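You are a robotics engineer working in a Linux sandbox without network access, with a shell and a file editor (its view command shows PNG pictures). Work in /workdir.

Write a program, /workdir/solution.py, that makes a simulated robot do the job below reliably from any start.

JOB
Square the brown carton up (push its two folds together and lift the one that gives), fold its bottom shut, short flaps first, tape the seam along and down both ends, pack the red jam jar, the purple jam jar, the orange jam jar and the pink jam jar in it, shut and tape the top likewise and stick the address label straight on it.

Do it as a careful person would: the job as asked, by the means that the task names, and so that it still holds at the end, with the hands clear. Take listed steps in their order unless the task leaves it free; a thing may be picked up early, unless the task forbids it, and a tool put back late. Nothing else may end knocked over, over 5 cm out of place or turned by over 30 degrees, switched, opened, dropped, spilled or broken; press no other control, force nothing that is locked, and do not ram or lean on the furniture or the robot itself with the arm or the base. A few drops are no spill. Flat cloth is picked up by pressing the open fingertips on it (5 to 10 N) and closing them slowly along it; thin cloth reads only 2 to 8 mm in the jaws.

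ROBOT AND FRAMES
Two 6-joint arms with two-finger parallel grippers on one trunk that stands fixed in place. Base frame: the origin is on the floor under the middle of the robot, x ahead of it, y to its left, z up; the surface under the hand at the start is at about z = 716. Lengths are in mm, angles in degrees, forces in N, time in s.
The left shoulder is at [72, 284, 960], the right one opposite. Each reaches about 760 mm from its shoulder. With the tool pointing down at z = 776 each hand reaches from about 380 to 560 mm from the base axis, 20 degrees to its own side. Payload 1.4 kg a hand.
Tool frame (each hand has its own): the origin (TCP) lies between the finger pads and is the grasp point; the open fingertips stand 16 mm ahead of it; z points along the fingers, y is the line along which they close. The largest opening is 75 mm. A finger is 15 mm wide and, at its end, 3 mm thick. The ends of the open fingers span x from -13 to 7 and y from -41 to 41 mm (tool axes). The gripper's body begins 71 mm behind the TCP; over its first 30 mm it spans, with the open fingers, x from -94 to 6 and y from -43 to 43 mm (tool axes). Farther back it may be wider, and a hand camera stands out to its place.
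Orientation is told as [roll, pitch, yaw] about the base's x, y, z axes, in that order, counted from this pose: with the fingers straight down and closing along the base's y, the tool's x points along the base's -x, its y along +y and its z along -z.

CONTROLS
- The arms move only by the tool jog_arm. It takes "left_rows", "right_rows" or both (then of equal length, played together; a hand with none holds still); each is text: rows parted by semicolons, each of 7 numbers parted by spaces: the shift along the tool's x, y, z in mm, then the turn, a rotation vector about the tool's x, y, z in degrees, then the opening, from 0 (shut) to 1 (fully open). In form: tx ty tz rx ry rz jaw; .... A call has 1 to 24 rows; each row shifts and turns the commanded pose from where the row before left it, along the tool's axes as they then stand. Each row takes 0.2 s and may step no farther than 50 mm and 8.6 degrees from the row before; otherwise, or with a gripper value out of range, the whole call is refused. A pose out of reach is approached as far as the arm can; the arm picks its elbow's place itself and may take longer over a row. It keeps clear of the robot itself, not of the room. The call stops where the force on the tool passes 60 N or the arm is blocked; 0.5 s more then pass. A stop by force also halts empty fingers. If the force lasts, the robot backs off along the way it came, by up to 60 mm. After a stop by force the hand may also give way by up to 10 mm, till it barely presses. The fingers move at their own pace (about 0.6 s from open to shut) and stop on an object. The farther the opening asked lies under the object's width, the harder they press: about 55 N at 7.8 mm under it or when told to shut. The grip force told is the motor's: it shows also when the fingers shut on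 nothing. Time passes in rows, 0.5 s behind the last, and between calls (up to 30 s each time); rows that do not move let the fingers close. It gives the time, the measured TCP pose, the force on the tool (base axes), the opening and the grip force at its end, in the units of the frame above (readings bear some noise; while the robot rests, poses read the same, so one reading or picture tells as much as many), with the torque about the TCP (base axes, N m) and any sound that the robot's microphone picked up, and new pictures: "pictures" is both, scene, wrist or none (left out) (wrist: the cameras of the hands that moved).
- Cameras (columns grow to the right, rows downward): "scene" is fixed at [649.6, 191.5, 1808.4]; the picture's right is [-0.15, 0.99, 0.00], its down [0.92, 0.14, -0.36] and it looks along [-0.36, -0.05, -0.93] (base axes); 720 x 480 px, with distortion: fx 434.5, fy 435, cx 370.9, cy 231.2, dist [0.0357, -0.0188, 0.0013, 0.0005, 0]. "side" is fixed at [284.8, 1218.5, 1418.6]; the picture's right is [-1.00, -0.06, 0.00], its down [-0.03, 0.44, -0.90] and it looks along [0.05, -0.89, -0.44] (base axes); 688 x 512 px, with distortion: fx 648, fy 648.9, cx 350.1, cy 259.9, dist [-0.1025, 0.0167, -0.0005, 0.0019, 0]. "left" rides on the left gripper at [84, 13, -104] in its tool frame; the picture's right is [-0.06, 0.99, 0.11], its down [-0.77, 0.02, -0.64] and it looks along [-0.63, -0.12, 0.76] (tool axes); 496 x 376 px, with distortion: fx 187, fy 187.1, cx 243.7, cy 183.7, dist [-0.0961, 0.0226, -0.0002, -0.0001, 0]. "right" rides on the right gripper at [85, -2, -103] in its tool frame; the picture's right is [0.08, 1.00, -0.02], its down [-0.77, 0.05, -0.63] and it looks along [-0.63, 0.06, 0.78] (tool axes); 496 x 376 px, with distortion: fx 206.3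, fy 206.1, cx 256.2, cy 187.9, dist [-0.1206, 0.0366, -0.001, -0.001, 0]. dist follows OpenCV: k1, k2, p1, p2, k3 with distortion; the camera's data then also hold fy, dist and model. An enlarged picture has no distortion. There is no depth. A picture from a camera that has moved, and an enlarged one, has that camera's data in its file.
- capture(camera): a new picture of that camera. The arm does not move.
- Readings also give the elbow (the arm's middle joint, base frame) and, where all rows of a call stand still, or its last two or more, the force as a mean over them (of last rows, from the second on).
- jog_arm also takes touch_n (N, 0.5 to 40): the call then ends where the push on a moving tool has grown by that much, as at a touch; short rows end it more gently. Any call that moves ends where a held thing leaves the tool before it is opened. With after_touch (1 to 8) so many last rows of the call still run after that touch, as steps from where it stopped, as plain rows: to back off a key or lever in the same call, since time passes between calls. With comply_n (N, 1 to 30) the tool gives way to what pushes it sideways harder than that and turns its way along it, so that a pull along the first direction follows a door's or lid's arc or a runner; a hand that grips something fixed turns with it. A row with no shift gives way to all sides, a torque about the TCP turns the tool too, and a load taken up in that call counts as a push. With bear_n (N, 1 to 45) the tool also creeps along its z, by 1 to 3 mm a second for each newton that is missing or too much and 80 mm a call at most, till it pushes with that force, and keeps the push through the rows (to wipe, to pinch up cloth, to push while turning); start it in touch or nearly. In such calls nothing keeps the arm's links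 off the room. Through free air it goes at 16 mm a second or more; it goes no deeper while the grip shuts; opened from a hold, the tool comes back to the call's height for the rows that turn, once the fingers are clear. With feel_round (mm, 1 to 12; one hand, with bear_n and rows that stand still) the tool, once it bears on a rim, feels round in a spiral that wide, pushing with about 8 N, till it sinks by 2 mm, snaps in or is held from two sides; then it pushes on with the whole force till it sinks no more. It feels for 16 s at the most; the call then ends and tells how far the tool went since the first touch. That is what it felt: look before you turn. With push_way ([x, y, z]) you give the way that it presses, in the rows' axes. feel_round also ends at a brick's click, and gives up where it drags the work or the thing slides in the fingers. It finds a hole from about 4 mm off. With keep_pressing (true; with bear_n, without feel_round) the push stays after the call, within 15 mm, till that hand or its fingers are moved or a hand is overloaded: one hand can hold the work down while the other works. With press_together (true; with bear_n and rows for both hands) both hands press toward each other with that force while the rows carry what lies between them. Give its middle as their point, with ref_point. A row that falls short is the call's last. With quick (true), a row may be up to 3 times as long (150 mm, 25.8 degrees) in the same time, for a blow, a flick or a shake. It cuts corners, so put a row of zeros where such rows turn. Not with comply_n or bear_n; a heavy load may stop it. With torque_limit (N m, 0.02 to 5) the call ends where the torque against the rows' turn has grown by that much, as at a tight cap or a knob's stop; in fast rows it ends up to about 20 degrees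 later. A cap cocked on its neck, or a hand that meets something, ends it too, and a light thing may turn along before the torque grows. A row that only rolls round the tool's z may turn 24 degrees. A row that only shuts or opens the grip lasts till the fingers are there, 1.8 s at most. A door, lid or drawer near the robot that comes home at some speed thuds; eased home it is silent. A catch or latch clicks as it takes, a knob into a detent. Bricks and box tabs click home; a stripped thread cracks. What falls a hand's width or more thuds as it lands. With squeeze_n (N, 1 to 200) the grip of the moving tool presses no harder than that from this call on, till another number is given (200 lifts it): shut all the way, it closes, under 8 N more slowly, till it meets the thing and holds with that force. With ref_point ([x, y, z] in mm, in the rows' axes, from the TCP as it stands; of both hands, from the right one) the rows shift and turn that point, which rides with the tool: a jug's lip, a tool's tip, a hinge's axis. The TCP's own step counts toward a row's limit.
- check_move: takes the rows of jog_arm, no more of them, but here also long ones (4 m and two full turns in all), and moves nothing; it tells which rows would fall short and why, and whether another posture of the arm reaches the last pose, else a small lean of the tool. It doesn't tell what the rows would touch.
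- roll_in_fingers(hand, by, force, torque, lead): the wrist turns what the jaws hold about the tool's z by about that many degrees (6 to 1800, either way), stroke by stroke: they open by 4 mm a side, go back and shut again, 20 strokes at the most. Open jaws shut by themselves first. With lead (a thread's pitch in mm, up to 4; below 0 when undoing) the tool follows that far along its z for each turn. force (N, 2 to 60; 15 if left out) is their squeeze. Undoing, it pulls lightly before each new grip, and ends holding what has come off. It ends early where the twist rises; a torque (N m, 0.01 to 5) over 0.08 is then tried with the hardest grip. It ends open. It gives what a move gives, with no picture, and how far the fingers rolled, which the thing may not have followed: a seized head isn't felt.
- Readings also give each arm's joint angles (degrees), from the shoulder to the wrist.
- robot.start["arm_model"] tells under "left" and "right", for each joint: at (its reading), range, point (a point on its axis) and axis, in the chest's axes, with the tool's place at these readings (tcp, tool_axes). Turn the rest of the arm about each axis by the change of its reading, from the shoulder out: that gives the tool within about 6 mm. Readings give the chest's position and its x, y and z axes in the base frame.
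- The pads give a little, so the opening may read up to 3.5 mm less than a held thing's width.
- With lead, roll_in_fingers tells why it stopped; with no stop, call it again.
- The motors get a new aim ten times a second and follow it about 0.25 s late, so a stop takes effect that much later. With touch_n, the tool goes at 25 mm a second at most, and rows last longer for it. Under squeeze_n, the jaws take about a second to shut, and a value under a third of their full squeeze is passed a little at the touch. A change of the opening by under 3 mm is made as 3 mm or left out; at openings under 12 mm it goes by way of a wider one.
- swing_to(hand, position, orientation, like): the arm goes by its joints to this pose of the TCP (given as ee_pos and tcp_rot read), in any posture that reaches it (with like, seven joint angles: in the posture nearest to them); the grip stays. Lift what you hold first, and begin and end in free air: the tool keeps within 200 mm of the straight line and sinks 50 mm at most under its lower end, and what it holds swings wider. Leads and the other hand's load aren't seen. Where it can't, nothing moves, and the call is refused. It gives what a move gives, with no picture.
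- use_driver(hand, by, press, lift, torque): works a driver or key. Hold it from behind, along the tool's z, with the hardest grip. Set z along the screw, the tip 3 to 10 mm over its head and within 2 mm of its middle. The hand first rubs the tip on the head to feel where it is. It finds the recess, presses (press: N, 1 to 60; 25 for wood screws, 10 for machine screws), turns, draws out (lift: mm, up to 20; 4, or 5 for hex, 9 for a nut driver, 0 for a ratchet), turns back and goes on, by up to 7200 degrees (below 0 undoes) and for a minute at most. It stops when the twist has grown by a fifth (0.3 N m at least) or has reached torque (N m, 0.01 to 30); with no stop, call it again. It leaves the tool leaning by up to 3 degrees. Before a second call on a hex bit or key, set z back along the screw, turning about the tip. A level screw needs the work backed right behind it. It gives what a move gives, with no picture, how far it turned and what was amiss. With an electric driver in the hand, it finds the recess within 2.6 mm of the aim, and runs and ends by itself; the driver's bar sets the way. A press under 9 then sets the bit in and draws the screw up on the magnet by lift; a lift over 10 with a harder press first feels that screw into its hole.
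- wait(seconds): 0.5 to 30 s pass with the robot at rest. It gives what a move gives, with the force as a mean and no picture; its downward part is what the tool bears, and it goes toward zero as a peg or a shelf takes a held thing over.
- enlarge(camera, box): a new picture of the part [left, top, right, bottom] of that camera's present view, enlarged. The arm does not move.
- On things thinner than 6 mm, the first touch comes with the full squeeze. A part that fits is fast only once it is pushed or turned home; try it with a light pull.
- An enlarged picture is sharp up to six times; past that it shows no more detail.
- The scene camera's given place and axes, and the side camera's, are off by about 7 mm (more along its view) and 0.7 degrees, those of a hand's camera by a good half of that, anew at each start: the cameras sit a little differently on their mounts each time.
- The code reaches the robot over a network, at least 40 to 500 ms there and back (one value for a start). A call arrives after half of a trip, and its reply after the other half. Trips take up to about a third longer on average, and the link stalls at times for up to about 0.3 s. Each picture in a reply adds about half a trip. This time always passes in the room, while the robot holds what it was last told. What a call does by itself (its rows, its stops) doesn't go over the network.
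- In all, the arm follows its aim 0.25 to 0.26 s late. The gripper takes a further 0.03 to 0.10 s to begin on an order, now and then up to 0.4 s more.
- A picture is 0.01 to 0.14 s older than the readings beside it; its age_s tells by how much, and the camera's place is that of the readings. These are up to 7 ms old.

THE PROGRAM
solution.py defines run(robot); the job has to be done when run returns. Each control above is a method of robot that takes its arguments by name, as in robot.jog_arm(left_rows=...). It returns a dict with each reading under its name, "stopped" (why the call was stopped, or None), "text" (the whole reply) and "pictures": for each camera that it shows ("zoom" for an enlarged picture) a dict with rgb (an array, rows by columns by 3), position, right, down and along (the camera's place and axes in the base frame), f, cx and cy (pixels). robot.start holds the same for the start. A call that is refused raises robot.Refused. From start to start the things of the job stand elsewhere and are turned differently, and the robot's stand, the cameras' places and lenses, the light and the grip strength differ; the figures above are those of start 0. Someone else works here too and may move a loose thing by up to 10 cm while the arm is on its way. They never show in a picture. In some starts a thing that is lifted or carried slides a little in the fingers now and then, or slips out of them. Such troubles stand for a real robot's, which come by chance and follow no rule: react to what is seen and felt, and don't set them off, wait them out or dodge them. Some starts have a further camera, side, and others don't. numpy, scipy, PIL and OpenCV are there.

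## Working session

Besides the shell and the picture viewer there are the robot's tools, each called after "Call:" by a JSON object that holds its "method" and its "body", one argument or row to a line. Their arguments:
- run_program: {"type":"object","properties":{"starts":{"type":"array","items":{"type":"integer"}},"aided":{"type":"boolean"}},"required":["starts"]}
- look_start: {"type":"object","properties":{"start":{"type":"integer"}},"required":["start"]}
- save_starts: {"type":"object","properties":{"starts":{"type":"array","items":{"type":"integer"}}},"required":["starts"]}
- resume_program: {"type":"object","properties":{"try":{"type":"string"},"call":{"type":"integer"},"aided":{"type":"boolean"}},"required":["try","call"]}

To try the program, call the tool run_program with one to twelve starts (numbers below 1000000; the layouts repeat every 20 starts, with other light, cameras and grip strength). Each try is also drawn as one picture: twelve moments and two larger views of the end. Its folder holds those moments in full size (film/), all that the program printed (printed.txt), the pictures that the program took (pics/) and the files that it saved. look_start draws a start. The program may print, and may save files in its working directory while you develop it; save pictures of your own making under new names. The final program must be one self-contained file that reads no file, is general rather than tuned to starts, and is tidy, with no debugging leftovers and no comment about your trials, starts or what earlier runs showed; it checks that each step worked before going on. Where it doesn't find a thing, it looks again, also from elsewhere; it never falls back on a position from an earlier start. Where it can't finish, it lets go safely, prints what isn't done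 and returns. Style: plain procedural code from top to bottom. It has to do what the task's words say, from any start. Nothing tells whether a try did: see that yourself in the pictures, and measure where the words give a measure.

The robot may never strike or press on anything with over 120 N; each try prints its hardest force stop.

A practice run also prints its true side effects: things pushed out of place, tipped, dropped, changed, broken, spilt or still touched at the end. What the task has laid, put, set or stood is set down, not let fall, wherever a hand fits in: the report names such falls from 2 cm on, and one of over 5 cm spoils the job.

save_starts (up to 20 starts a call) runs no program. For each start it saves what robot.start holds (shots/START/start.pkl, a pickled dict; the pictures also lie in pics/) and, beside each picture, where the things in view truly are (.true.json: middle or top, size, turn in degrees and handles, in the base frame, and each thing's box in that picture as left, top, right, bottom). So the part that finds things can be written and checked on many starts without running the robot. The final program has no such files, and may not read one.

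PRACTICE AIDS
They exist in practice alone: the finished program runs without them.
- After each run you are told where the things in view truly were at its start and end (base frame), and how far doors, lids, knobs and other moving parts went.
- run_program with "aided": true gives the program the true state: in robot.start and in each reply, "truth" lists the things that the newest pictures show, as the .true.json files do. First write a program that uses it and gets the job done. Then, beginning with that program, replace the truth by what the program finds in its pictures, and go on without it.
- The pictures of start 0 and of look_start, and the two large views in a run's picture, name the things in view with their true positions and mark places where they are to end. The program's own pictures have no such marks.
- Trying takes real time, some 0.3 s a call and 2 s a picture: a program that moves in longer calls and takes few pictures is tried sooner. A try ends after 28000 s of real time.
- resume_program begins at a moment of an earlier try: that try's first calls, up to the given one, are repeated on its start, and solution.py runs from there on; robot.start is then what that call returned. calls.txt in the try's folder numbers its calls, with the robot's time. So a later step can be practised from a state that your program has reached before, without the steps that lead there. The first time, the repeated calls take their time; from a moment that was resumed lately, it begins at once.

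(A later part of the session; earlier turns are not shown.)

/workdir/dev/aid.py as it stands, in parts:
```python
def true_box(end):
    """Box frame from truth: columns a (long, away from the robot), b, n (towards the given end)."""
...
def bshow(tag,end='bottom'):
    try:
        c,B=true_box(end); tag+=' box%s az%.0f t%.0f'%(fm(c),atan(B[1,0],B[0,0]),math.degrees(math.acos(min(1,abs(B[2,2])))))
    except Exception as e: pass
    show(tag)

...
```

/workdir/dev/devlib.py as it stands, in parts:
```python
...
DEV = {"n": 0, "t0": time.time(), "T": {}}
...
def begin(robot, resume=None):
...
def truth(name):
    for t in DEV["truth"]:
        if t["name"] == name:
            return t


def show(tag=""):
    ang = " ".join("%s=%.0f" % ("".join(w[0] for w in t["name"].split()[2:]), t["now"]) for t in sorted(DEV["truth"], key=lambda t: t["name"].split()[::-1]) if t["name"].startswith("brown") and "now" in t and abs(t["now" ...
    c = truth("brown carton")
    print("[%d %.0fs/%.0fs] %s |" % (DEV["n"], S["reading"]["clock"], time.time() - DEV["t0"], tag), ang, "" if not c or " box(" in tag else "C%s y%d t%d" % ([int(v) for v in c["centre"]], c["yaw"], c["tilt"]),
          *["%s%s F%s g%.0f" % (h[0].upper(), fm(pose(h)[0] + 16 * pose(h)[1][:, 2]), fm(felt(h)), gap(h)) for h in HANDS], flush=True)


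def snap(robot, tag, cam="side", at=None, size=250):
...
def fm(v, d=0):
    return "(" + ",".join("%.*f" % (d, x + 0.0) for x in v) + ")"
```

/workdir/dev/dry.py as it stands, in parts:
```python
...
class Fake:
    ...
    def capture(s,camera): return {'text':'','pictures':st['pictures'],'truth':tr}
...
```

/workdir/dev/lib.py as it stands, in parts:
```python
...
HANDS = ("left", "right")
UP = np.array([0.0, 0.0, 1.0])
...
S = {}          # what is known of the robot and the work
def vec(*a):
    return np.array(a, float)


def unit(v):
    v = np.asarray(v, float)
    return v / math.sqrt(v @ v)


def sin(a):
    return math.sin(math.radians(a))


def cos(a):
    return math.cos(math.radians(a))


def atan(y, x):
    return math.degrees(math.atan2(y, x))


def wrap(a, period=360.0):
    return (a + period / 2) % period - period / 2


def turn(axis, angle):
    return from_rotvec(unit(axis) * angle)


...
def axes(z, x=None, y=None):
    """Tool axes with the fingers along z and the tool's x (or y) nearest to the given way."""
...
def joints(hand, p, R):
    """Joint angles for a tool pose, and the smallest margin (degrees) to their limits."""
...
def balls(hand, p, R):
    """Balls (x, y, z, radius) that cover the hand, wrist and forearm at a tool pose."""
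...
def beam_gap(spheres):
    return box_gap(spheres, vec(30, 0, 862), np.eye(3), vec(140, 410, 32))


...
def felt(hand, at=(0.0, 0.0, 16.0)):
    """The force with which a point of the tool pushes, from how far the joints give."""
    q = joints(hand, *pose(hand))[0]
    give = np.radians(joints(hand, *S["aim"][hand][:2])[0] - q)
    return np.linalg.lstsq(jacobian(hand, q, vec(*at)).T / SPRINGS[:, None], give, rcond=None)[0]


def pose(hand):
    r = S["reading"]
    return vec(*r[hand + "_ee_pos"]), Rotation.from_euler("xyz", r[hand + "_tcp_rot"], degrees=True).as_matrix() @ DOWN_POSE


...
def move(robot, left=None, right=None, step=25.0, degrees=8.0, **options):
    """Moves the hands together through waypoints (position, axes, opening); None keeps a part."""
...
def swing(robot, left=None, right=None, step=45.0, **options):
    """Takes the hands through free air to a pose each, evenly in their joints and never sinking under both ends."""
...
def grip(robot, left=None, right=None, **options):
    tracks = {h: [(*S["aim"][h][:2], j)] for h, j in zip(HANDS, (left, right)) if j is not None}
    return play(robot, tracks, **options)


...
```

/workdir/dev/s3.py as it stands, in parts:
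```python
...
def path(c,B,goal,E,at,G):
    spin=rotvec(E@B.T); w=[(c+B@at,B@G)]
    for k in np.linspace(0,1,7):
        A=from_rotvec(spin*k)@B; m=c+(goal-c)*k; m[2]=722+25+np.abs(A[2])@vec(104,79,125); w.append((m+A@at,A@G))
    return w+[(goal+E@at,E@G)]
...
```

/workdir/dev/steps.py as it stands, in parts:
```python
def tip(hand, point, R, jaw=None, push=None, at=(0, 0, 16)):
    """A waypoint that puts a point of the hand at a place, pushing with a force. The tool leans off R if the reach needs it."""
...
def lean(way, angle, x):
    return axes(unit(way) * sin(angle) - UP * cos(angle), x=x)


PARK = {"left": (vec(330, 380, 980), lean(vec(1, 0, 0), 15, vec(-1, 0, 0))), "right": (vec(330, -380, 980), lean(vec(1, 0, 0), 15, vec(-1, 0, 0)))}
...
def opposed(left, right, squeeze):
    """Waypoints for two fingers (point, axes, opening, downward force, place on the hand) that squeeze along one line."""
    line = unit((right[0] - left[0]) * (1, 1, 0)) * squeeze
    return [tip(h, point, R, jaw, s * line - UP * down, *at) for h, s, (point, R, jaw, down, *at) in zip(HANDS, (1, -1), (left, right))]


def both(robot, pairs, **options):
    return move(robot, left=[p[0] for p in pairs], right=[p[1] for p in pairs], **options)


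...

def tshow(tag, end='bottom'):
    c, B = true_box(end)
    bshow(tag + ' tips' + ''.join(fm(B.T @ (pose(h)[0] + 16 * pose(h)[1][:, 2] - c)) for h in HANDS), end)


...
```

Call:
{"method": "resume_program", "body": {
  "try": "044_start8",
  "call": 155,
  "aided": true
}}

```text
start 8: the program ran to its end; ended at 455 s after 11 calls; force stops 0; side effects: none; picture: runs/049_start8/film.png
truly, at the start (base frame, mm): brown carton middle [490.0, 56.0, 728.0], turned -92.0 degrees; jam jar middle [404.0, -410.0, 764.0], turned 81.0 degrees; brown carton inside top [448.0, 58.0, 805.0], turned -92.0 degrees; jam jar middle [425.0, -314.0, 764.0], turned 14.0 degrees; jam jar middle [522.0, -363.0, 764.0], turned -23.0 degrees; jam jar middle [469.0, -422.0, 764.0], turned -18.0 degrees; address label middle [417.0, 453.0, 802.0], turned -76.0 degrees; hand towel middle [326.0, -770.0, 887.0], its own corners [[190.0, -1007.0, 887.0], [488.0, -983.0, 887.0], [457.0, -541.0, 887.0], [159.0, -565.0, 887.0]], 100% lying open; soap bar drawer middle [352.0, -704.0, 782.0], slid to 0.0 (shut 0.0, open 270.0); label feeder middle [442.0, 459.0, 764.0], turned -76.0 degrees; red tape gun middle [457.0, 305.0, 755.0], turned -5.0 degrees; jar tray middle [469.0, -369.0, 733.0], turned -112.0 degrees; brown carton left bottom flap middle [408.0, 84.0, 735.0], turned to 0.0 degrees (shut 90.0, open 0.0)
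truly, at the end (base frame, mm): brown carton middle [331.0, 87.0, 776.0], turned 55.0 degrees; jam jar middle [404.0, -410.0, 764.0], turned 81.0 degrees; brown carton inside top [394.0, 43.0, 734.0], turned 55.0 degrees; jam jar middle [425.0, -314.0, 764.0], turned 14.0 degrees; jam jar middle [522.0, -363.0, 764.0], turned -23.0 degrees; jam jar middle [469.0, -422.0, 764.0], turned -18.0 degrees; address label middle [417.0, 453.0, 802.0], turned -76.0 degrees; brown carton front top flap middle [330.0, 87.0, 863.0], turned to -1.4 degrees (shut 90.0, open 0.0); brown carton right top flap middle [451.0, 125.0, 859.0], turned to -1.4 degrees (shut 90.0, open 0.0); brown carton back top flap middle [451.0, -4.0, 863.0], turned to 4.4 degrees (shut 90.0, open 0.0); brown carton right wall middle [451.0, 124.0, 776.0], turned to 92.1 degrees (shut 90.0, open 0.0); brown carton back wall middle [454.0, -6.0, 776.0], turned to 87.9 degrees (shut 90.0, open 0.0); brown carton left top flap middle [334.0, -43.0, 859.0], turned to 0.3 degrees (shut 90.0, open 0.0); red tape gun middle [346.0, 261.0, 755.0], turned -79.0 degrees; brown carton right bottom flap middle [428.0, 93.0, 732.0], turned to 89.9 degrees (shut 90.0, open 0.0); brown carton front bottom flap middle [362.0, 65.0, 728.0], turned to 90.2 degrees (shut 90.0, open 0.0)
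truly, parts that move: soap bar drawer slides from 0 (shut) to 270 (open) mm: 0 at the start, 0 to 0 on the way, 0 at the end; brown carton left bottom flap turns from 90 (shut) to 0 (open) degrees: 0 at the start, 0 to 90 on the way, 89.9 at the end; brown carton back bottom flap turns from 90 (shut) to 0 (open) degrees: 90.3 at the start, 90.2 to 90.3 on the way, 90.2 at the end; brown carton back wall turns from 90 (shut) to 0 (open) degrees: 87.8 at the start, 87.8 to 87.9 on the way, 87.9 at the end; brown carton right bottom flap turns from 90 (shut) to 0 (open) degrees: 90 at the start, 89.9 to 90 on the way, 89.9 at the end; brown carton front bottom flap turns from 90 (shut) to 0 (open) degrees: 90.2 at the start, 90.2 to 90.2 on the way, 90.2 at the end; brown carton right wall turns from 90 (shut) to 0 (open) degrees: 92.2 at the start, 92.1 to 92.2 on the way, 92.1 at the end; brown carton left wall turns from 90 (shut) to 0 (open) degrees: 92.2 at the start, 92.1 to 92.2 on the way, 92.1 at the end
[158 438s/14s] clamped tips(-40,82,-64)(-36,-82,-72) box(435,-2,850) az40 t0 | bbf=90 fbf=90 lbf=90 rbf=90 btf=9 bw=88 rw=92  L(352,36,786) F(5,-9,-3) g0 R(459,-87,778) F(-5,5,0) g0
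[159 440s/18s] lifted tips(-36,82,-65)(-44,-83,-71) box(449,20,880) az46 t24 | bbf=90 fbf=90 lbf=90 rbf=90 btf=8 bw=88 rw=92  L(350,37,836) F(5,-8,-1) g0 R(459,-86,832) F(-6,4,1) g0
[160 442s/22s] lifted tips(32,-80,-61)(47,73,-98) box(441,36,844) az-31 t89 | bbf=90 fbf=90 lbf=90 rbf=90 btf=15 ftf=3 bw=88 lw=92 rw=92  L(346,30,889) F(4,-7,-2) g0 R(448,-90,880) F(-5,3,1) g0
[161 444s/25s] lifted tips(32,-78,-59)(51,69,-106) box(419,28,856) az5 t77 | bbf=90 fbf=90 lbf=90 rbf=90 btf=16 ftf=3 bw=88 lw=92 rw=92  L(340,23,922) F(5,-8,-2) g0 R(438,-96,908) F(-4,3,2) g0
[162 446s/28s] lifted tips(38,-75,-55)(42,61,-123) box(362,-3,861) az35 t41 | bbf=90 fbf=90 lbf=90 rbf=90 btf=19 ftf=3 bw=88 lw=92 rw=92  L(340,23,956) F(4,-6,-1) g0 R(437,-94,943) F(-4,3,2) g0
[163 448s/32s] lifted tips(9,-56,-128)(-21,62,-148) box(381,29,800) az51 t22 | bbf=90 fbf=90 lbf=90 rbf=90 btf=4 ftf=3 bw=88 lw=92 rw=92  L(383,39,940) F(1,-1,-2) g0 R(455,-58,915) F(-1,-0,1) g0
[164 450s/34s] lifted tips(46,-9,-115)(20,112,-107) box(388,29,776) az49 t0 | bbf=90 fbf=90 lbf=90 rbf=90 btf=4 bw=88 lw=92 rw=92  L(412,69,891) F(1,-3,-1) g0 R(486,-30,883) F(-1,-1,0) g0
[165 452s/37s] lifted tips(54,9,-110)(24,114,-68) box(392,33,787) az49 t7 | bbf=90 fbf=90 lbf=90 rbf=90 btf=4 ftf=10 bw=88 lw=92 rw=92  L(443,77,890) F(1,-3,-5) g0 R(500,-18,852) F(-2,-1,0) g0
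[166 455s/42s] free box(392,41,776) az55 t0 | bbf=90 fbf=90 rbf=90 btf=4 bw=88 lw=92 rw=92  L(385,127,946) F(0,-0,0) g0 R(547,-74,945) F(-1,-1,0) g0
```

```bash
cd /workdir && python3 - <<'EOF'
s=open('dev/steps.py').read()
s=s[:s.index('def tshow')]
s+='''def quarter_turn(robot, pivot, az, height, goal, jaw, tell):
    """Takes the carton between the hands by its long walls and gives it a quarter turn."""
    def at(middle, az, part, out, squeeze, up=0):
        a, b, _ = turn(UP, az).T
        RL, RR = [axes(turn(y, k) @ z, y=y) for y, k, z in ((turn(b, 90 * part - 12) @ a, 24, -b), (turn(b, 62 * part - 74) @ a, -42, b))]
        return opposed((middle + b * (78.5 + out) + UP * up, RL, jaw, -0.45 * (squeeze > 0), (4, 0, 16)),
                       (middle - b * (78.5 + out) + UP * up + tell('err'), RR, 0.0, -0.45 * (squeeze > 0), (4, 0, 16)), squeeze)
    swing(robot, *at(pivot, az, 0, 40, 0, 120))
    both(robot, [at(pivot, az, 0, 30, 0), at(pivot, az, 0, 0, 0), at(pivot, az, 0, 0, 4.5)], step=10)
    tell('clamped')
    ahead = turn(UP, goal[2])[:, 0] * 40
    high = vec(*goal[:2], S['table'] + 195) - ahead
    both(robot, [at(vec(*pivot[:2], high[2]), az, 0.1, 0, 4.5), at(high, goal[2], 0.1, 0, 4.5)], step=12)
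    tell('lifted')
    both(robot, [at(high, goal[2], k, 0, 4.5) for k in np.linspace(0.1, 1, 12)], step=12, degrees=5)
    tell('turned')
    low = vec(*goal[:2], S['table'] + height - 4)
    both(robot, [at(low, goal[2], 1, 0, 4.5)], step=8)
    tell('down')
    both(robot, [at(low, goal[2], 1, 0, 0), at(low, goal[2], 1, 30, 0, 8), at(low, goal[2], 0.7, 40, 0, 150)], step=12)
    tell('free')
'''
open('dev/steps.py','w').write(s)
EOF
cat > dev/e13.py <<'EOF'
def run(robot):
    robot=begin(robot,('044_start8',155))
    rng=np.random.default_rng(1)
    for i in range(12):
        robot.capture(camera='scene')
        c,B=true_box('bottom')
        b=B[:,1]*np.sign(B[:,1]@vec(-.5,.8,0)); a=unit(np.cross(b,UP)); az=atan(a[1],a[0])
        n0=atan(B[:,2]@a,B[2,2]); k=round(n0/90)%4
        com=c-12*B[:,2]
        e=rng.uniform(-8,8,3); e2=rng.uniform(-8,8,3); jaw=(0,.5,.5)[i//4]
        pivot=com-25*a+UP*8+e
        log=['k%d jaw%.1f e%s%s'%(k,jaw,fm((e@a,e[2])),fm((e2@a,e2[2])))]
        def tell(tag):
            if tag=='err': return e2
            c,B=true_box('bottom'); n=B[:,2]; bb=B[:,1]*np.sign(B[:,1]@b); aa=np.cross(bb,n)
            s='%s %.0f'%(tag[0],wrap(atan(n@a,n[2])-n0))
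            if tag in('clamped','down'): s+=''.join(fm(np.array([aa,n]) @ (pose(h)[0] + 16 * pose(h)[1][:, 2] - c)) for h in HANDS)
            if tag in('turned',): s+=' tilt%.0f'%math.degrees(math.asin(bb[2]))
            if tag=='free': s+=fm(c)+'az%.0f'%(atan(bb[1],bb[0])-90)
            log.append(s)
        quarter_turn(robot,pivot,az,25+(103.5,62,103.5,112.5)[k],(425,-5,30),jaw,tell)
        print(DEV['n'],' | '.join(log))
EOF
./mk dev/aid.py dev/steps.py dev/e13.py
```

```text
(no output)
```

Call:
{"method": "resume_program", "body": {
  "try": "044_start8",
  "call": 155,
  "aided": true
}}

```text
start 8: the program ran to its end; ended at 736 s after 89 calls; force stops 0; side effects: none; picture: runs/050_start8/film.png
truly, at the start (base frame, mm): brown carton middle [490.0, 56.0, 728.0], turned -92.0 degrees; jam jar middle [404.0, -410.0, 764.0], turned 81.0 degrees; brown carton inside top [448.0, 58.0, 805.0], turned -92.0 degrees; jam jar middle [425.0, -314.0, 764.0], turned 14.0 degrees; jam jar middle [522.0, -363.0, 764.0], turned -23.0 degrees; jam jar middle [469.0, -422.0, 764.0], turned -18.0 degrees; address label middle [417.0, 453.0, 802.0], turned -76.0 degrees; hand towel middle [326.0, -770.0, 887.0], its own corners [[190.0, -1007.0, 887.0], [488.0, -983.0, 887.0], [457.0, -541.0, 887.0], [159.0, -565.0, 887.0]], 100% lying open; soap bar drawer middle [352.0, -704.0, 782.0], slid to 0.0 (shut 0.0, open 270.0); label feeder middle [442.0, 459.0, 764.0], turned -76.0 degrees; red tape gun middle [457.0, 305.0, 755.0], turned -5.0 degrees; jar tray middle [469.0, -369.0, 733.0], turned -112.0 degrees; brown carton left bottom flap middle [408.0, 84.0, 735.0], turned to 0.0 degrees (shut 90.0, open 0.0)
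truly, at the end (base frame, mm): brown carton middle [501.0, 298.0, 846.0], turned -132.0 degrees; jam jar middle [404.0, -410.0, 764.0], turned 81.0 degrees; brown carton inside top [557.0, 248.0, 890.0], turned -132.0 degrees; jam jar middle [425.0, -314.0, 764.0], turned 14.0 degrees; jam jar middle [522.0, -363.0, 764.0], turned -23.0 degrees; jam jar middle [469.0, -422.0, 764.0], turned -18.0 degrees; address label middle [417.0, 453.0, 802.0], turned -76.0 degrees; brown carton right bottom flap middle [515.0, 204.0, 893.0], turned to 89.7 degrees (shut 90.0, open 0.0); brown carton right wall middle [491.0, 173.0, 848.0], turned to 92.1 degrees (shut 90.0, open 0.0); brown carton front bottom flap middle [528.0, 274.0, 895.0], turned to 90.0 degrees (shut 90.0, open 0.0); brown carton right top flap middle [486.0, 164.0, 767.0], turned to -16.4 degrees (shut 90.0, open 0.0); brown carton back bottom flap middle [589.0, 226.0, 897.0], turned to 90.0 degrees (shut 90.0, open 0.0); red tape gun middle [344.0, 262.0, 755.0], turned -80.0 degrees; brown carton back wall middle [618.0, 200.0, 850.0], turned to 87.9 degrees (shut 90.0, open 0.0); brown carton left bottom flap middle [602.0, 296.0, 893.0], turned to 89.7 degrees (shut 90.0, open 0.0); brown carton front top flap middle [492.0, 307.0, 762.0], turned to -23.2 degrees (shut 90.0, open 0.0)
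truly, parts that move: soap bar drawer slides from 0 (shut) to 270 (open) mm: 0 at the start, 0 to 0 on the way, 0 at the end; brown carton left bottom flap turns from 90 (shut) to 0 (open) degrees: 0 at the start, 0 to 90 on the way, 89.7 at the end; brown carton back bottom flap turns from 90 (shut) to 0 (open) degrees: 90.3 at the start, 90 to 90.3 on the way, 90 at the end; brown carton back wall turns from 90 (shut) to 0 (open) degrees: 87.8 at the start, 87.8 to 87.9 on the way, 87.9 at the end; brown carton right bottom flap turns from 90 (shut) to 0 (open) degrees: 90 at the start, 89.7 to 90 on the way, 89.7 at the end; brown carton front bottom flap turns from 90 (shut) to 0 (open) degrees: 90.2 at the start, 90 to 90.2 on the way, 90 at the end; brown carton right wall turns from 90 (shut) to 0 (open) degrees: 92.2 at the start, 92.1 to 92.2 on the way, 92.1 at the end; brown carton left wall turns from 90 (shut) to 0 (open) degrees: 92.2 at the start, 92.1 to 92.2 on the way, 92.1 at the end
162 k0 jaw0.0 e(5,-6)(4,-1) | c 0(-11,-10)(-12,-10) | l 0 | t -0 tilt-0 | d 0(-11,60)(-31,4) | f 0(429,31,850)az43
169 k0 jaw0.0 e(3,1)(-3,1) | c 0(-17,-9)(-17,-3) | l 0 | t 0 tilt-0 | d 0(-30,63)(-46,5) | f -0(437,49,850)az40
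176 k0 jaw0.0 e(1,-3)(-4,-2) | c 1(-17,-16)(-20,-10) | l 0 | t 0 tilt0 | d -0(-58,77)(-93,2) | f 0(472,71,849)az43
183 k0 jaw0.0 e(-6,4)(-3,8) | c -0(-25,-2)(-27,4) | l -0 | t -0 tilt-1 | d -0(-82,62)(-103,11) | f -0(479,91,848)az41
190 k0 jaw0.5 e(8,1)(-6,8) | c 0(-20,-2)(-16,0) | l -0 | t -0 tilt-1 | d -0(-116,79)(-161,11) | f 0(509,121,848)az45
197 k0 jaw0.5 e(-4,2)(4,7) | c 0(-23,-11)(-18,1) | l -0 | t -0 tilt-2 | d -4(-143,75)(-178,17) | f -0(546,124,848)az37
204 k0 jaw0.5 e(-6,-1)(-4,6) | c 1(-29,-1)(-24,-1) | l -0 | t -0 tilt-2 | d -4(-178,66)(-217,17) | f -0(551,162,848)az40
212 k0 jaw0.5 e(-1,5)(0,4) | c 1(-23,-3)(-20,1) | l 0 | t 0 tilt-2 | d -3(-198,57)(-247,13) | f -0(561,203,848)az43
220 k0 jaw0.5 e(-1,3)(0,5) | c 1(-28,15)(-16,6) | l 0 | t 0 tilt-2 | d 0(-232,22)(-293,5) | f 0(560,239,848)az54
228 k0 jaw0.5 e(-8,6)(8,-0) | c 0(-34,14)(-19,4) | l 1 | t 1 tilt-2 | d 1(-226,18)(-241,-1) | f 1(560,212,848)az34
236 k0 jaw0.5 e(-7,2)(6,-3) | c 0(-28,-0)(-16,-11) | l -0 | t -0 tilt-2 | d -0(-247,16)(-265,-5) | f -0(561,246,848)az40
244 k0 jaw0.5 e(-2,5)(2,-0) | c -0(-27,11)(-14,0) | l -0 | t -0 tilt-2 | d -0(-252,18)(-291,-1) | f -0(559,249,848)az48
```

```bash
cd /workdir && python3 - <<'EOF'
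import pickle,json,sys
sys.path.insert(0,'dev')
from lib import *
np.set_printoptions(precision=1,suppress=True,linewidth=200)
for l in open('runs/050_start8/truth.jsonl'):
    d=json.loads(l)
    if 157<=d['n']<=162:
        S.update(pickle.load(open('runs/050_start8/state/%d.pkl'%d['n'],'rb')))
        print(d['n'],[(t['centre'],t['yaw'],t['tilt']) for t in d['truth'] if t['name']=='brown carton'])
        for h in HANDS:
            p,R=pose(h); a,A,_=S['aim'][h]
            print('   ',h,p+16*R[:,2],'aim',a+16*A[:,2],'F',felt(h),joints(h,p,R)[0],joints(h,a,A)[0]-joints(h,p,R)[0])
EOF
```

```text
157 [([385.0, 60.0, 850.0], -142.0, 90)]
    left [339.8  86.7 967.1] aim [342.6  85.  964.2] F [ 7.3 -6.7 -5.2] [-33.2 -27.7 150.9  -9.1 102.2  18.4] [ 0.1  1.3  0.2 -1.6  0.2  0.2]
    right [ 500.6 -101.7  956. ] aim [ 499.2 -103.4  958.6] F [-3.  -2.4 -0.8] [ 1.9 46.1 79.7 30.2 11.9 36.9] [-0.2 -0.1 -0.5  1.8 -0.3 -1.5]
158 [([375.0, 55.0, 863.0], -137.0, 95)]
    left [367.9  50.9 852.6] aim [379.2  39.2 871.3] F [ 7.1 -7.3 -3.1] [-36.4  11.1 158.1 -56.6  99.7  17.2] [-0.1  0.9 -1.3 -4.4  0.7  0.1]
    right [480.3 -71.1 838.9] aim [460.6 -61.9 841.7] F [-6.9  0.5 -2.8] [  5.8  55.9  96.7 -14.4  14.   54.3] [ 1.5 -0.4  0.6  4.5 -2.5 -2.7]
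159 [([349.0, 84.0, 850.0], -137.0, 90)]
    left [360.2  30.9 949.3] aim [360.7  30.4 948. ] F [ 1.4 -2.7 -1.1] [-32.6  -9.3 147.5 -26.8 114.3  14.6] [ 0.2  0.5  0.1 -0.8  0.6  0.2]
    right [429.7 -85.8 920.5] aim [427.7 -87.5 922.8] F [-1.  -1.9 -0.7] [  4.4  33.2 114.7  -6.9  16.8  59.2] [-0.2 -0.9  0.5  0.8  0.1 -0.8]
160 [([349.0, 84.0, 850.0], -137.0, 90)]
    left [365.4  39.1 930.3] aim [366.  40. 925.] F [0.3 0.2 1.7] [-13.3  26.8 139.2 -63.1 157.2 -65. ] [ 0.2  1.6 -0.  -1.9  0.2 -0.5]
    right [431.  -84.6 926.3] aim [428.9 -86.  924.7] F [-0.7 -0.6 -0.1] [ 7.8 49.2 67.4 79.4 40.  55.4] [-0.   0.1  0.   0.5  0.4 -0.8]
161 [([372.0, 77.0, 849.0], -137.0, 90)]
    left [390.9  45.8 909. ] aim [400.3  59.3 853.9] F [  4.8   5.  -17.1] [-11.   40.6 128.3 -75.7 166.7 -65.9] [ 2.1  6.1  1.   6.  -5.   4.5]
    right [464.4 -63.7 853.8] aim [462.6 -64.4 853.6] F [-0.3 -0.3 -0. ] [ 9.8 64.6 55.  74.6 39.7 57.7] [ 0.  -0.2  0.4  0.2  0.2 -0.3]
162 [([375.0, 85.0, 850.0], -137.0, 90)]
    left [ 368.7   98.3 1004.1] aim [ 369.    97.6 1002.8] F [ 1.  -1.9  0.2] [ -5.2   1.5 124.7   7.8 158.2 -11.9] [-0.1  0.   0.5 -1.1 -0.1 -0.4]
    right [ 495.4 -111.   989.5] aim [ 494.1 -112.2  996.7] F [-0.2 -1.4  1. ] [ 2.7 51.3 48.9 81.6 35.2 48.9] [-0.2 -1.   0.1  0.4 -0.1 -0.1]
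```

```bash
cd /workdir && cat > dev/s6.py <<'EOF'
import sys; sys.path.insert(0,'/workdir/dev')
from lib import *
np.set_printoptions(precision=0,suppress=True,linewidth=200)
def row(hand,cx,cy,az,z,sx,L):
    B0=turn(UP,az); side=-1 if hand=='right' else 1
    out=[]
    for th in range(-120,121,15):
        B=turn(B0[:,1],th)@B0
        piv=vec(cx,cy,z)
        R=axes(-side*B[:,1]*sin(L)-B[:,2]*cos(L),x=sx*B[:,0])
        p=piv+side*78.5*B[:,1]-R@vec(-3,0,16)
        q,m=joints(hand,p,R); bl=balls(hand,p,R)
        v=min(m,(bl[:,2]-bl[:,3]).min()-720,beam_gap(bl))
        out.append('%4d'%v if v>4 else '   .')
    return ''.join(out)
print(' '*22,''.join('%4d'%t for t in range(-120,121,15)))
for hand,sxs in (('right',(-1,)),('left',(-1,1))):
 for sx in sxs:
  for L in (45,55):
   for az in(22,34):
    for z in(800,915):
        print('%-22s'%' '.join(map(str,(hand,sx,L,az,z))),row(hand,425-(z>900)*30,-5-(z>900)*20,az,z,sx,L))
EOF
python3 dev/s6.py
```

```text
                       -120-105 -90 -75 -60 -45 -30 -15   0  15  30  45  60  75  90 105 120
right -1 45 22 800        .   .   .   .  25  36  38  41  18   .   .   .   .   .   .   .   .
right -1 45 22 915        .   .   .  29  31  35  38  27   5   .   .   .   .   .   .   .   .
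right -1 45 34 800        .   .   .   .  24  30  36  19   .   .   .   .   .   .   .   .   .
right -1 45 34 915        .   .  10  17  23  29  27   5   .   .   .   .   .   .   .   .   .
right -1 55 22 800        .   .   .   .  16  25  28  31  11   .   .   .   .   .   .   .   .
right -1 55 22 915        .   .   7  17  20  24  28  20   .   .   .   .   .   .   .   .   .
right -1 55 34 800        .   .   .   .  15  22  26   .   .   .   .   .   .   .   .   .   .
right -1 55 34 915        .   .   .   8  15  21  11   .   .   .   .   .   .   .   .   .   .
left -1 45 22 800         .   .   .   .   8  22  29  37  47  45  36  28  18   .   .   .   .
left -1 45 22 915         .   .   .  13  20  23  35  42  50  46  37  28  19   4   .   .   .
left -1 45 34 800         .   .   .   .   .  21  24  30  36  42  40  29  18   .   .   .   .
left -1 45 34 915         .   .   .  13   .   8  32  36  40  44  41  30  19   9   .   .   .
left -1 55 22 800         .   .   .   .   .  17  26  33  41  38  29  22  13   .   .   .   .
left -1 55 22 915         .   .   .  10  16  22  28  35  41  40  31  23  14   6   .   .   .
left -1 55 34 800         .   .   .   .   .  12  20  24  29  34  37  27  13   .   .   .   .
left -1 55 34 915         .   .   .  12   7   .  24  27  30  33  31  21   7   .   .   .   .
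left 1 45 22 800          .   .   .   .   .   .   .   .   .   .   .   .   .   .   .   .   .
left 1 45 22 915          .   .   .   .   .   .   .   .   .   5   6   4   .   .   .   .   .
left 1 45 34 800          .   .   .   .   .   .   .   8  13  17  21  23  19   .   .   .   .
left 1 45 34 915          .   .   .   .   .   .   6  13  19  23  27  32  21  10   .   .   .
left 1 55 22 800          .   .   .   .   .   .   .   .   .   4   8  10   9   .   .   .   .
left 1 55 22 915          .   .   .   .   .   .   .   .   4  10  16  20  15   6   .   .   .
left 1 55 34 800          .   .   .   .   .   .   .   5  15  22  26  31  16   .   .   .   .
left 1 55 34 915          .   .   .   .   .   .   .  11  20  26  29  31  25  16   4   .   .
```

```bash
cd /workdir && python3 - <<'EOF'
s=open('dev/steps.py').read()
s=s.replace("""[axes(turn(y, k) @ z, y=y) for y, k, z in ((turn(b, 90 * part - 12) @ a, 24, -b), (turn(b, 62 * part - 74) @ a, -42, b))]""",
"""turn(b, 85 * part - 30) @ lean(-b, 47, -a), turn(b, 58 * part - 66) @ lean(b, 45, -a)""").replace(", (4, 0, 16))",")").replace("4.5)","7)")
open('dev/steps.py','w').write(s)
s=open('dev/e13.py').read()
s=s.replace("range(12)","range(8)").replace("(0,.5,.5)","(0,0)").replace("if tag in('turned',): s+=' tilt%.0f'%math.degrees(math.asin(bb[2]))","if tag in('turned',): s+=' tilt%.0f z%.0f F%.1f'%(math.degrees(math.asin(bb[2])),c[2],felt('right')@bb)")
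s+="        if abs(float(log[-1].split()[1].split('(')[0]))<45: break\n"
open('dev/e13.py','w').write(s)
EOF
./mk dev/aid.py dev/steps.py dev/e13.py
```

```text
(no output)
```

Call:
{"method": "resume_program", "body": {
  "try": "044_start8",
  "call": 155,
  "aided": true
}}

```text
start 8: the program ran to its end; ended at 500 s after 21 calls; force stops 0; side effects: none; picture: runs/051_start8/film.png
truly, at the start (base frame, mm): brown carton middle [490.0, 56.0, 728.0], turned -92.0 degrees; jam jar middle [404.0, -410.0, 764.0], turned 81.0 degrees; brown carton inside top [448.0, 58.0, 805.0], turned -92.0 degrees; jam jar middle [425.0, -314.0, 764.0], turned 14.0 degrees; jam jar middle [522.0, -363.0, 764.0], turned -23.0 degrees; jam jar middle [469.0, -422.0, 764.0], turned -18.0 degrees; address label middle [417.0, 453.0, 802.0], turned -76.0 degrees; hand towel middle [326.0, -770.0, 887.0], its own corners [[190.0, -1007.0, 887.0], [488.0, -983.0, 887.0], [457.0, -541.0, 887.0], [159.0, -565.0, 887.0]], 100% lying open; soap bar drawer middle [352.0, -704.0, 782.0], slid to 0.0 (shut 0.0, open 270.0); label feeder middle [442.0, 459.0, 764.0], turned -76.0 degrees; red tape gun middle [457.0, 305.0, 755.0], turned -5.0 degrees; jar tray middle [469.0, -369.0, 733.0], turned -112.0 degrees; brown carton left bottom flap middle [408.0, 84.0, 735.0], turned to 0.0 degrees (shut 90.0, open 0.0)
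truly, at the end (base frame, mm): brown carton middle [361.0, 26.0, 776.0], turned 49.0 degrees; jam jar middle [404.0, -410.0, 764.0], turned 81.0 degrees; brown carton inside top [419.0, -24.0, 734.0], turned 49.0 degrees; jam jar middle [425.0, -314.0, 764.0], turned 14.0 degrees; jam jar middle [522.0, -363.0, 764.0], turned -23.0 degrees; jam jar middle [469.0, -422.0, 764.0], turned -18.0 degrees; address label middle [417.0, 453.0, 802.0], turned -76.0 degrees; brown carton back top flap middle [476.0, -80.0, 863.0], turned to -3.8 degrees (shut 90.0, open 0.0); brown carton front top flap middle [361.0, 27.0, 863.0], turned to -0.4 degrees (shut 90.0, open 0.0); brown carton left top flap middle [351.0, -103.0, 859.0], turned to 0.1 degrees (shut 90.0, open 0.0); brown carton right top flap middle [486.0, 54.0, 859.0], turned to -5.2 degrees (shut 90.0, open 0.0); brown carton back wall middle [474.0, -78.0, 776.0], turned to 87.9 degrees (shut 90.0, open 0.0); brown carton left wall middle [351.0, -103.0, 776.0], turned to 92.1 degrees (shut 90.0, open 0.0); brown carton right wall middle [484.0, 51.0, 776.0], turned to 92.1 degrees (shut 90.0, open 0.0); brown carton back bottom flap middle [445.0, -53.0, 728.0], turned to 90.2 degrees (shut 90.0, open 0.0); red tape gun middle [335.0, 272.0, 755.0], turned -77.0 degrees
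truly, parts that move: soap bar drawer slides from 0 (shut) to 270 (open) mm: 0 at the start, 0 to 0 on the way, 0 at the end; brown carton left bottom flap turns from 90 (shut) to 0 (open) degrees: 0 at the start, 0 to 90 on the way, 89.9 at the end; brown carton back bottom flap turns from 90 (shut) to 0 (open) degrees: 90.3 at the start, 90.2 to 90.3 on the way, 90.2 at the end; brown carton back wall turns from 90 (shut) to 0 (open) degrees: 87.8 at the start, 87.8 to 87.9 on the way, 87.9 at the end; brown carton right bottom flap turns from 90 (shut) to 0 (open) degrees: 90 at the start, 89.9 to 90 on the way, 89.9 at the end; brown carton front bottom flap turns from 90 (shut) to 0 (open) degrees: 90.2 at the start, 90.2 to 90.2 on the way, 90.2 at the end; brown carton right wall turns from 90 (shut) to 0 (open) degrees: 92.2 at the start, 92.1 to 92.2 on the way, 92.1 at the end; brown carton left wall turns from 90 (shut) to 0 (open) degrees: 92.2 at the start, 92.1 to 92.2 on the way, 92.1 at the end
   !! BEAM call 158 left 10 / 22 0
162 k0 jaw0.0 e(5,-6)(4,-1) | c 0(-22,-3)(-16,-11) | l 9 | t 78 tilt-3 z895 F6.0 | d 90(-32,15)(-26,-11) | f 90(425,-7,830)az43
   !! BEAM call 165 left 10 / 22 -19
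169 k1 jaw0.0 e(3,1)(-3,1) | c 0(-15,-38)(-5,-35) | l 45 | t 95 tilt-3 z880 F8.2 | d 90(-33,-49)(-1,-37) | f 90(408,-15,776)az44
   !! BEAM call 172 left 7 / 22 -37
   [172] left hand out of reach, approached as far as the arm can: row 9 (row 9: the arm would meet the robot's body; short by 9.0 mm and 0
   !! BEAM call 173 left 0 / 15 -32
176 k2 jaw0.0 e(1,-3)(-5,-2) | c -0(24,-68)(24,-56) | l 0 | t 0 tilt-0 z776 F0.4 | d 8(-11,-137)(23,-128) | f -0(418,-26,776)az49
```

```bash
cd /workdir && cat >> dev/steps.py <<'EOF'


def shift_box(robot, pivot, az, goal):
    def at(middle, az, out, squeeze, up=0):
        a, b, _ = turn(UP, az).T
        return opposed((middle + b * (78.5 + out) + UP * up, lean(-b, 42, -a), 0.0, -0.45 * (squeeze > 0)),
                       (middle - b * (78.5 + out) + UP * up, turn(b, -25) @ lean(b, 42, -a), 0.0, -0.45 * (squeeze > 0)), squeeze)
    swing(robot, *at(pivot, az, 35, 0, 130))
    end = vec(*goal[:2], pivot[2])
    both(robot, [at(pivot, az, 25, 0), at(pivot, az, 0, 0), at(pivot, az, 0, 6), at(pivot, az, 0, 6, 8), at(end, goal[2], 0, 6, 8), at(end, goal[2], 0, 6),
                 at(end, goal[2], 0, 0), at(end, goal[2], 25, 0), at(end, goal[2], 35, 0, 130)], step=12)


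def pack_jar(robot, top, others, c, B, x, y):
    best = None
    for yaw in range(-180, 180, 10):
        R = axes(-UP, x=vec(cos(yaw), sin(yaw), 0))
        p, R, _ = tip('right', top - UP * 3, R, at=(0, 0, 0))
        room = min([np.linalg.norm((top + s * 40 * R[:, 1] - o)[:2]) for s in (1, -1) for o in others] + [55])
        score = room - abs(joints('right', p, R)[0][5] - np.sign(y) * -90) / 30 + 200 * -R[2, 2]
        if best is None or score > best[0]:
            best = (score, p, R)
    _, p, R = best
    swing(robot, right=tip('right', p + UP * 70, R, 1.0, at=(0, 0, 0)))
    snap(robot, 'jar', 'right')
    move(robot, right=(p, R), step=12)
    grip(robot, right=0)
    show('gripped')
    G = axes(-UP, x=B[:, 1] * np.sign(y))
    spot = c + B @ vec(x, y, 0)
    high = S['table'] + 265
    move(robot, right=[tip('right', vec(p[0], p[1], z), R, at=(0, 0, 0)) for z in (p[2] + 90, high)])
    swing(robot, right=tip('right', vec(*spot[:2], high), G, at=(0, 0, 0)), step=30)
    snap(robot, 'over', 'right')
    low = S['table'] + 7.5 + 65 - 3
    down = [tip('right', vec(*spot[:2], z), G, push=UP * 2, at=(0, 0, 0)) for z in np.linspace(high, low, 8)]
    move(robot, right=down, step=12)
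    bshow('in', 'top')
    snap(robot, 'in', 'side', c + UP * 90, 200)
    grip(robot, right=0.85)
    move(robot, right=down[::-1], step=15)
    bshow('out', 'top')
    print([(fm(B.T @ (t['centre'] - c)), t['tilt']) for t in DEV['truth'] if t['name'] == 'jam jar'])
EOF
cat > dev/e13.py <<'EOF'
def run(robot):
    robot=begin(robot,('051_start8',169))
    robot.capture(camera='scene')
    c,B=true_box('top')
    shift_box(robot,c+UP*20,atan(B[1,0],B[0,0]),(420,-8,30))
    bshow('shifted','top')
    swing(robot,left=PARK['left'])
    robot.capture(camera='scene')
    c,B=true_box('top')
    jars=[vec(*t['centre'][:2],t['foot_top_z'][1]) for t in DEV['truth'] if t['name']=='jam jar']
    for x,y in ((42,34),(-42,34),(42,-34),(-42,-34)):
        pack_jar(robot,jars.pop(0),jars,c,B,x,y)
    snap(robot,'end','scene',c,200)
EOF
./mk dev/aid.py dev/steps.py dev/e13.py
```

```text
(no output)
```

Call:
{"method": "resume_program", "body": {
  "try": "051_start8",
  "call": 169,
  "aided": true
}}

```text
start 8: the program ran to its end; ended at 600 s after 54 calls; force stops 0; side effects: none; picture: runs/052_start8/film.png
truly, at the start (base frame, mm): brown carton middle [490.0, 56.0, 728.0], turned -92.0 degrees; jam jar middle [404.0, -410.0, 764.0], turned 81.0 degrees; brown carton inside top [448.0, 58.0, 805.0], turned -92.0 degrees; jam jar middle [425.0, -314.0, 764.0], turned 14.0 degrees; jam jar middle [522.0, -363.0, 764.0], turned -23.0 degrees; jam jar middle [469.0, -422.0, 764.0], turned -18.0 degrees; address label middle [417.0, 453.0, 802.0], turned -76.0 degrees; hand towel middle [326.0, -770.0, 887.0], its own corners [[190.0, -1007.0, 887.0], [488.0, -983.0, 887.0], [457.0, -541.0, 887.0], [159.0, -565.0, 887.0]], 100% lying open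; soap bar drawer middle [352.0, -704.0, 782.0], slid to 0.0 (shut 0.0, open 270.0); label feeder middle [442.0, 459.0, 764.0], turned -76.0 degrees; red tape gun middle [457.0, 305.0, 755.0], turned -5.0 degrees; jar tray middle [469.0, -369.0, 733.0], turned -112.0 degrees; brown carton left bottom flap middle [408.0, 84.0, 735.0], turned to 0.0 degrees (shut 90.0, open 0.0)
truly, at the end (base frame, mm): brown carton middle [388.0, 61.0, 776.0], turned 30.0 degrees; jam jar middle [452.0, 54.0, 766.0], turned 1.0 degrees; brown carton inside top [427.0, -5.0, 734.0], turned 30.0 degrees; jam jar middle [381.0, 12.0, 766.0], turned -135.0 degrees; jam jar middle [487.0, -9.0, 766.0], turned -164.0 degrees; jam jar middle [414.0, -52.0, 766.0], turned -146.0 degrees; address label middle [417.0, 453.0, 802.0], turned -76.0 degrees; brown carton back top flap middle [460.0, -74.0, 863.0], turned to 0.9 degrees (shut 90.0, open 0.0); brown carton left top flap middle [336.0, -58.0, 859.0], turned to 0.1 degrees (shut 90.0, open 0.0); brown carton front top flap middle [388.0, 60.0, 863.0], turned to 1.2 degrees (shut 90.0, open 0.0); brown carton right top flap middle [512.0, 45.0, 859.0], turned to -0.7 degrees (shut 90.0, open 0.0); brown carton back wall middle [461.0, -74.0, 776.0], turned to 87.9 degrees (shut 90.0, open 0.0); brown carton left wall middle [336.0, -58.0, 776.0], turned to 92.1 degrees (shut 90.0, open 0.0); brown carton right wall middle [512.0, 45.0, 776.0], turned to 92.1 degrees (shut 90.0, open 0.0); label feeder middle [442.0, 459.0, 764.0], turned -76.0 degrees; brown carton left bottom flap middle [370.0, -40.0, 732.0], turned to 89.8 degrees (shut 90.0, open 0.0)
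truly, parts that move: soap bar drawer slides from 0 (shut) to 270 (open) mm: 0 at the start, 0 to 0 on the way, 0 at the end; brown carton left bottom flap turns from 90 (shut) to 0 (open) degrees: 0 at the start, 0 to 90 on the way, 89.8 at the end; brown carton back bottom flap turns from 90 (shut) to 0 (open) degrees: 90.3 at the start, 90.1 to 90.3 on the way, 90.1 at the end; brown carton back wall turns from 90 (shut) to 0 (open) degrees: 87.8 at the start, 87.8 to 87.9 on the way, 87.9 at the end; brown carton right bottom flap turns from 90 (shut) to 0 (open) degrees: 90 at the start, 89.8 to 90 on the way, 89.8 at the end; brown carton front bottom flap turns from 90 (shut) to 0 (open) degrees: 90.2 at the start, 90.1 to 90.2 on the way, 90.1 at the end; brown carton right wall turns from 90 (shut) to 0 (open) degrees: 92.2 at the start, 92.1 to 92.2 on the way, 92.1 at the end; brown carton left wall turns from 90 (shut) to 0 (open) degrees: 92.2 at the start, 92.1 to 92.2 on the way, 92.1 at the end
[173 490s/91s] shifted box(423,-8,776) az30 t0 | bbf=90 fbf=90 bw=88 lw=92 rw=92  L(360,93,927) F(1,-2,-2) g0 R(477,-106,922) F(0,-0,1) g0
[179 498s/101s] gripped | bw=88 lw=92 C[387, 60, 776] y31 t90 L(332,379,970) F(1,0,-4) g0 R(404,-410,778) F(-0,-0,-0) g48
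[183 510s/121s] in box(423,-8,776) az30 t0 | bbf=90 fbf=90 lbf=90 rbf=90 bw=88 rw=92  L(332,379,970) F(1,0,-4) g0 R(445,46,786) F(0,0,0) g48
[186 516s/129s] out box(424,-7,776) az30 t0 | rbf=90 bw=88 rw=92  L(332,379,970) F(1,0,-4) g0 R(450,49,983) F(-0,-0,1) g64
[('(56,38,-10)', 0), ('(-154,-265,-12)', 0), ('(-96,-356,-12)', 0), ('(-170,-381,-12)', 0)]
[190 524s/139s] gripped | bbf=90 lbf=90 bw=88 lw=92 C[388, 61, 776] y30 t90 L(332,379,970) F(1,0,-4) g0 R(428,-312,778) F(0,-0,-0) g48
[194 536s/159s] in box(424,-7,776) az30 t0 | bbf=90 fbf=90 lbf=90 rbf=90 bw=88 lw=92  L(332,379,970) F(1,0,-4) g0 R(373,5,788) F(0,1,-1) g47
[197 541s/165s] out box(424,-7,776) az30 t0 | lbf=90 bw=88 lw=92 rw=92  L(332,379,970) F(1,0,-4) g0 R(374,5,979) F(-0,-0,1) g63
[('(56,38,-10)', 0), ('(-27,38,-10)', 0), ('(-96,-356,-12)', 0), ('(-170,-381,-12)', 0)]
[201 548s/173s] gripped | bbf=90 bw=88 lw=92 C[388, 61, 776] y30 t90 L(332,379,970) F(1,0,-4) g0 R(526,-361,780) F(0,-0,-0) g48
[206 563s/198s] in box(424,-7,776) az30 t0 | bbf=90 fbf=90 lbf=90 rbf=90 bw=88 rw=92  L(332,379,970) F(1,0,-4) g0 R(480,-12,786) F(1,-0,0) g48
[209 568s/204s] out box(424,-6,776) az30 t0 | bw=88 lw=92 rw=92  L(332,379,970) F(1,0,-4) g0 R(486,-12,983) F(0,-0,1) g64
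[('(56,38,-10)', 0), ('(-27,38,-10)', 0), ('(54,-34,-10)', 0), ('(-170,-381,-12)', 0)]
[214 579s/217s] gripped | bw=88 C[388, 61, 776] y30 t90 L(332,379,970) F(1,0,-4) g0 R(471,-421,779) F(-0,-0,-0) g49
[219 594s/239s] in box(424,-7,776) az30 t0 | bbf=90 fbf=90 lbf=90 rbf=90 bw=88 lw=92  L(332,379,970) F(1,0,-4) g0 R(407,-54,784) F(1,-0,0) g49
[222 599s/246s] out box(424,-7,776) az30 t0 | lbf=90 bw=88 lw=92 rw=92  L(332,379,970) F(1,0,-4) g0 R(409,-55,979) F(0,-0,1) g64
[('(56,38,-10)', 0), ('(-27,38,-10)', 0), ('(54,-34,-10)', 0), ('(-30,-34,-10)', 0)]
```

```bash
cd /workdir && ./v 3 460
```

```text
(no output)
```

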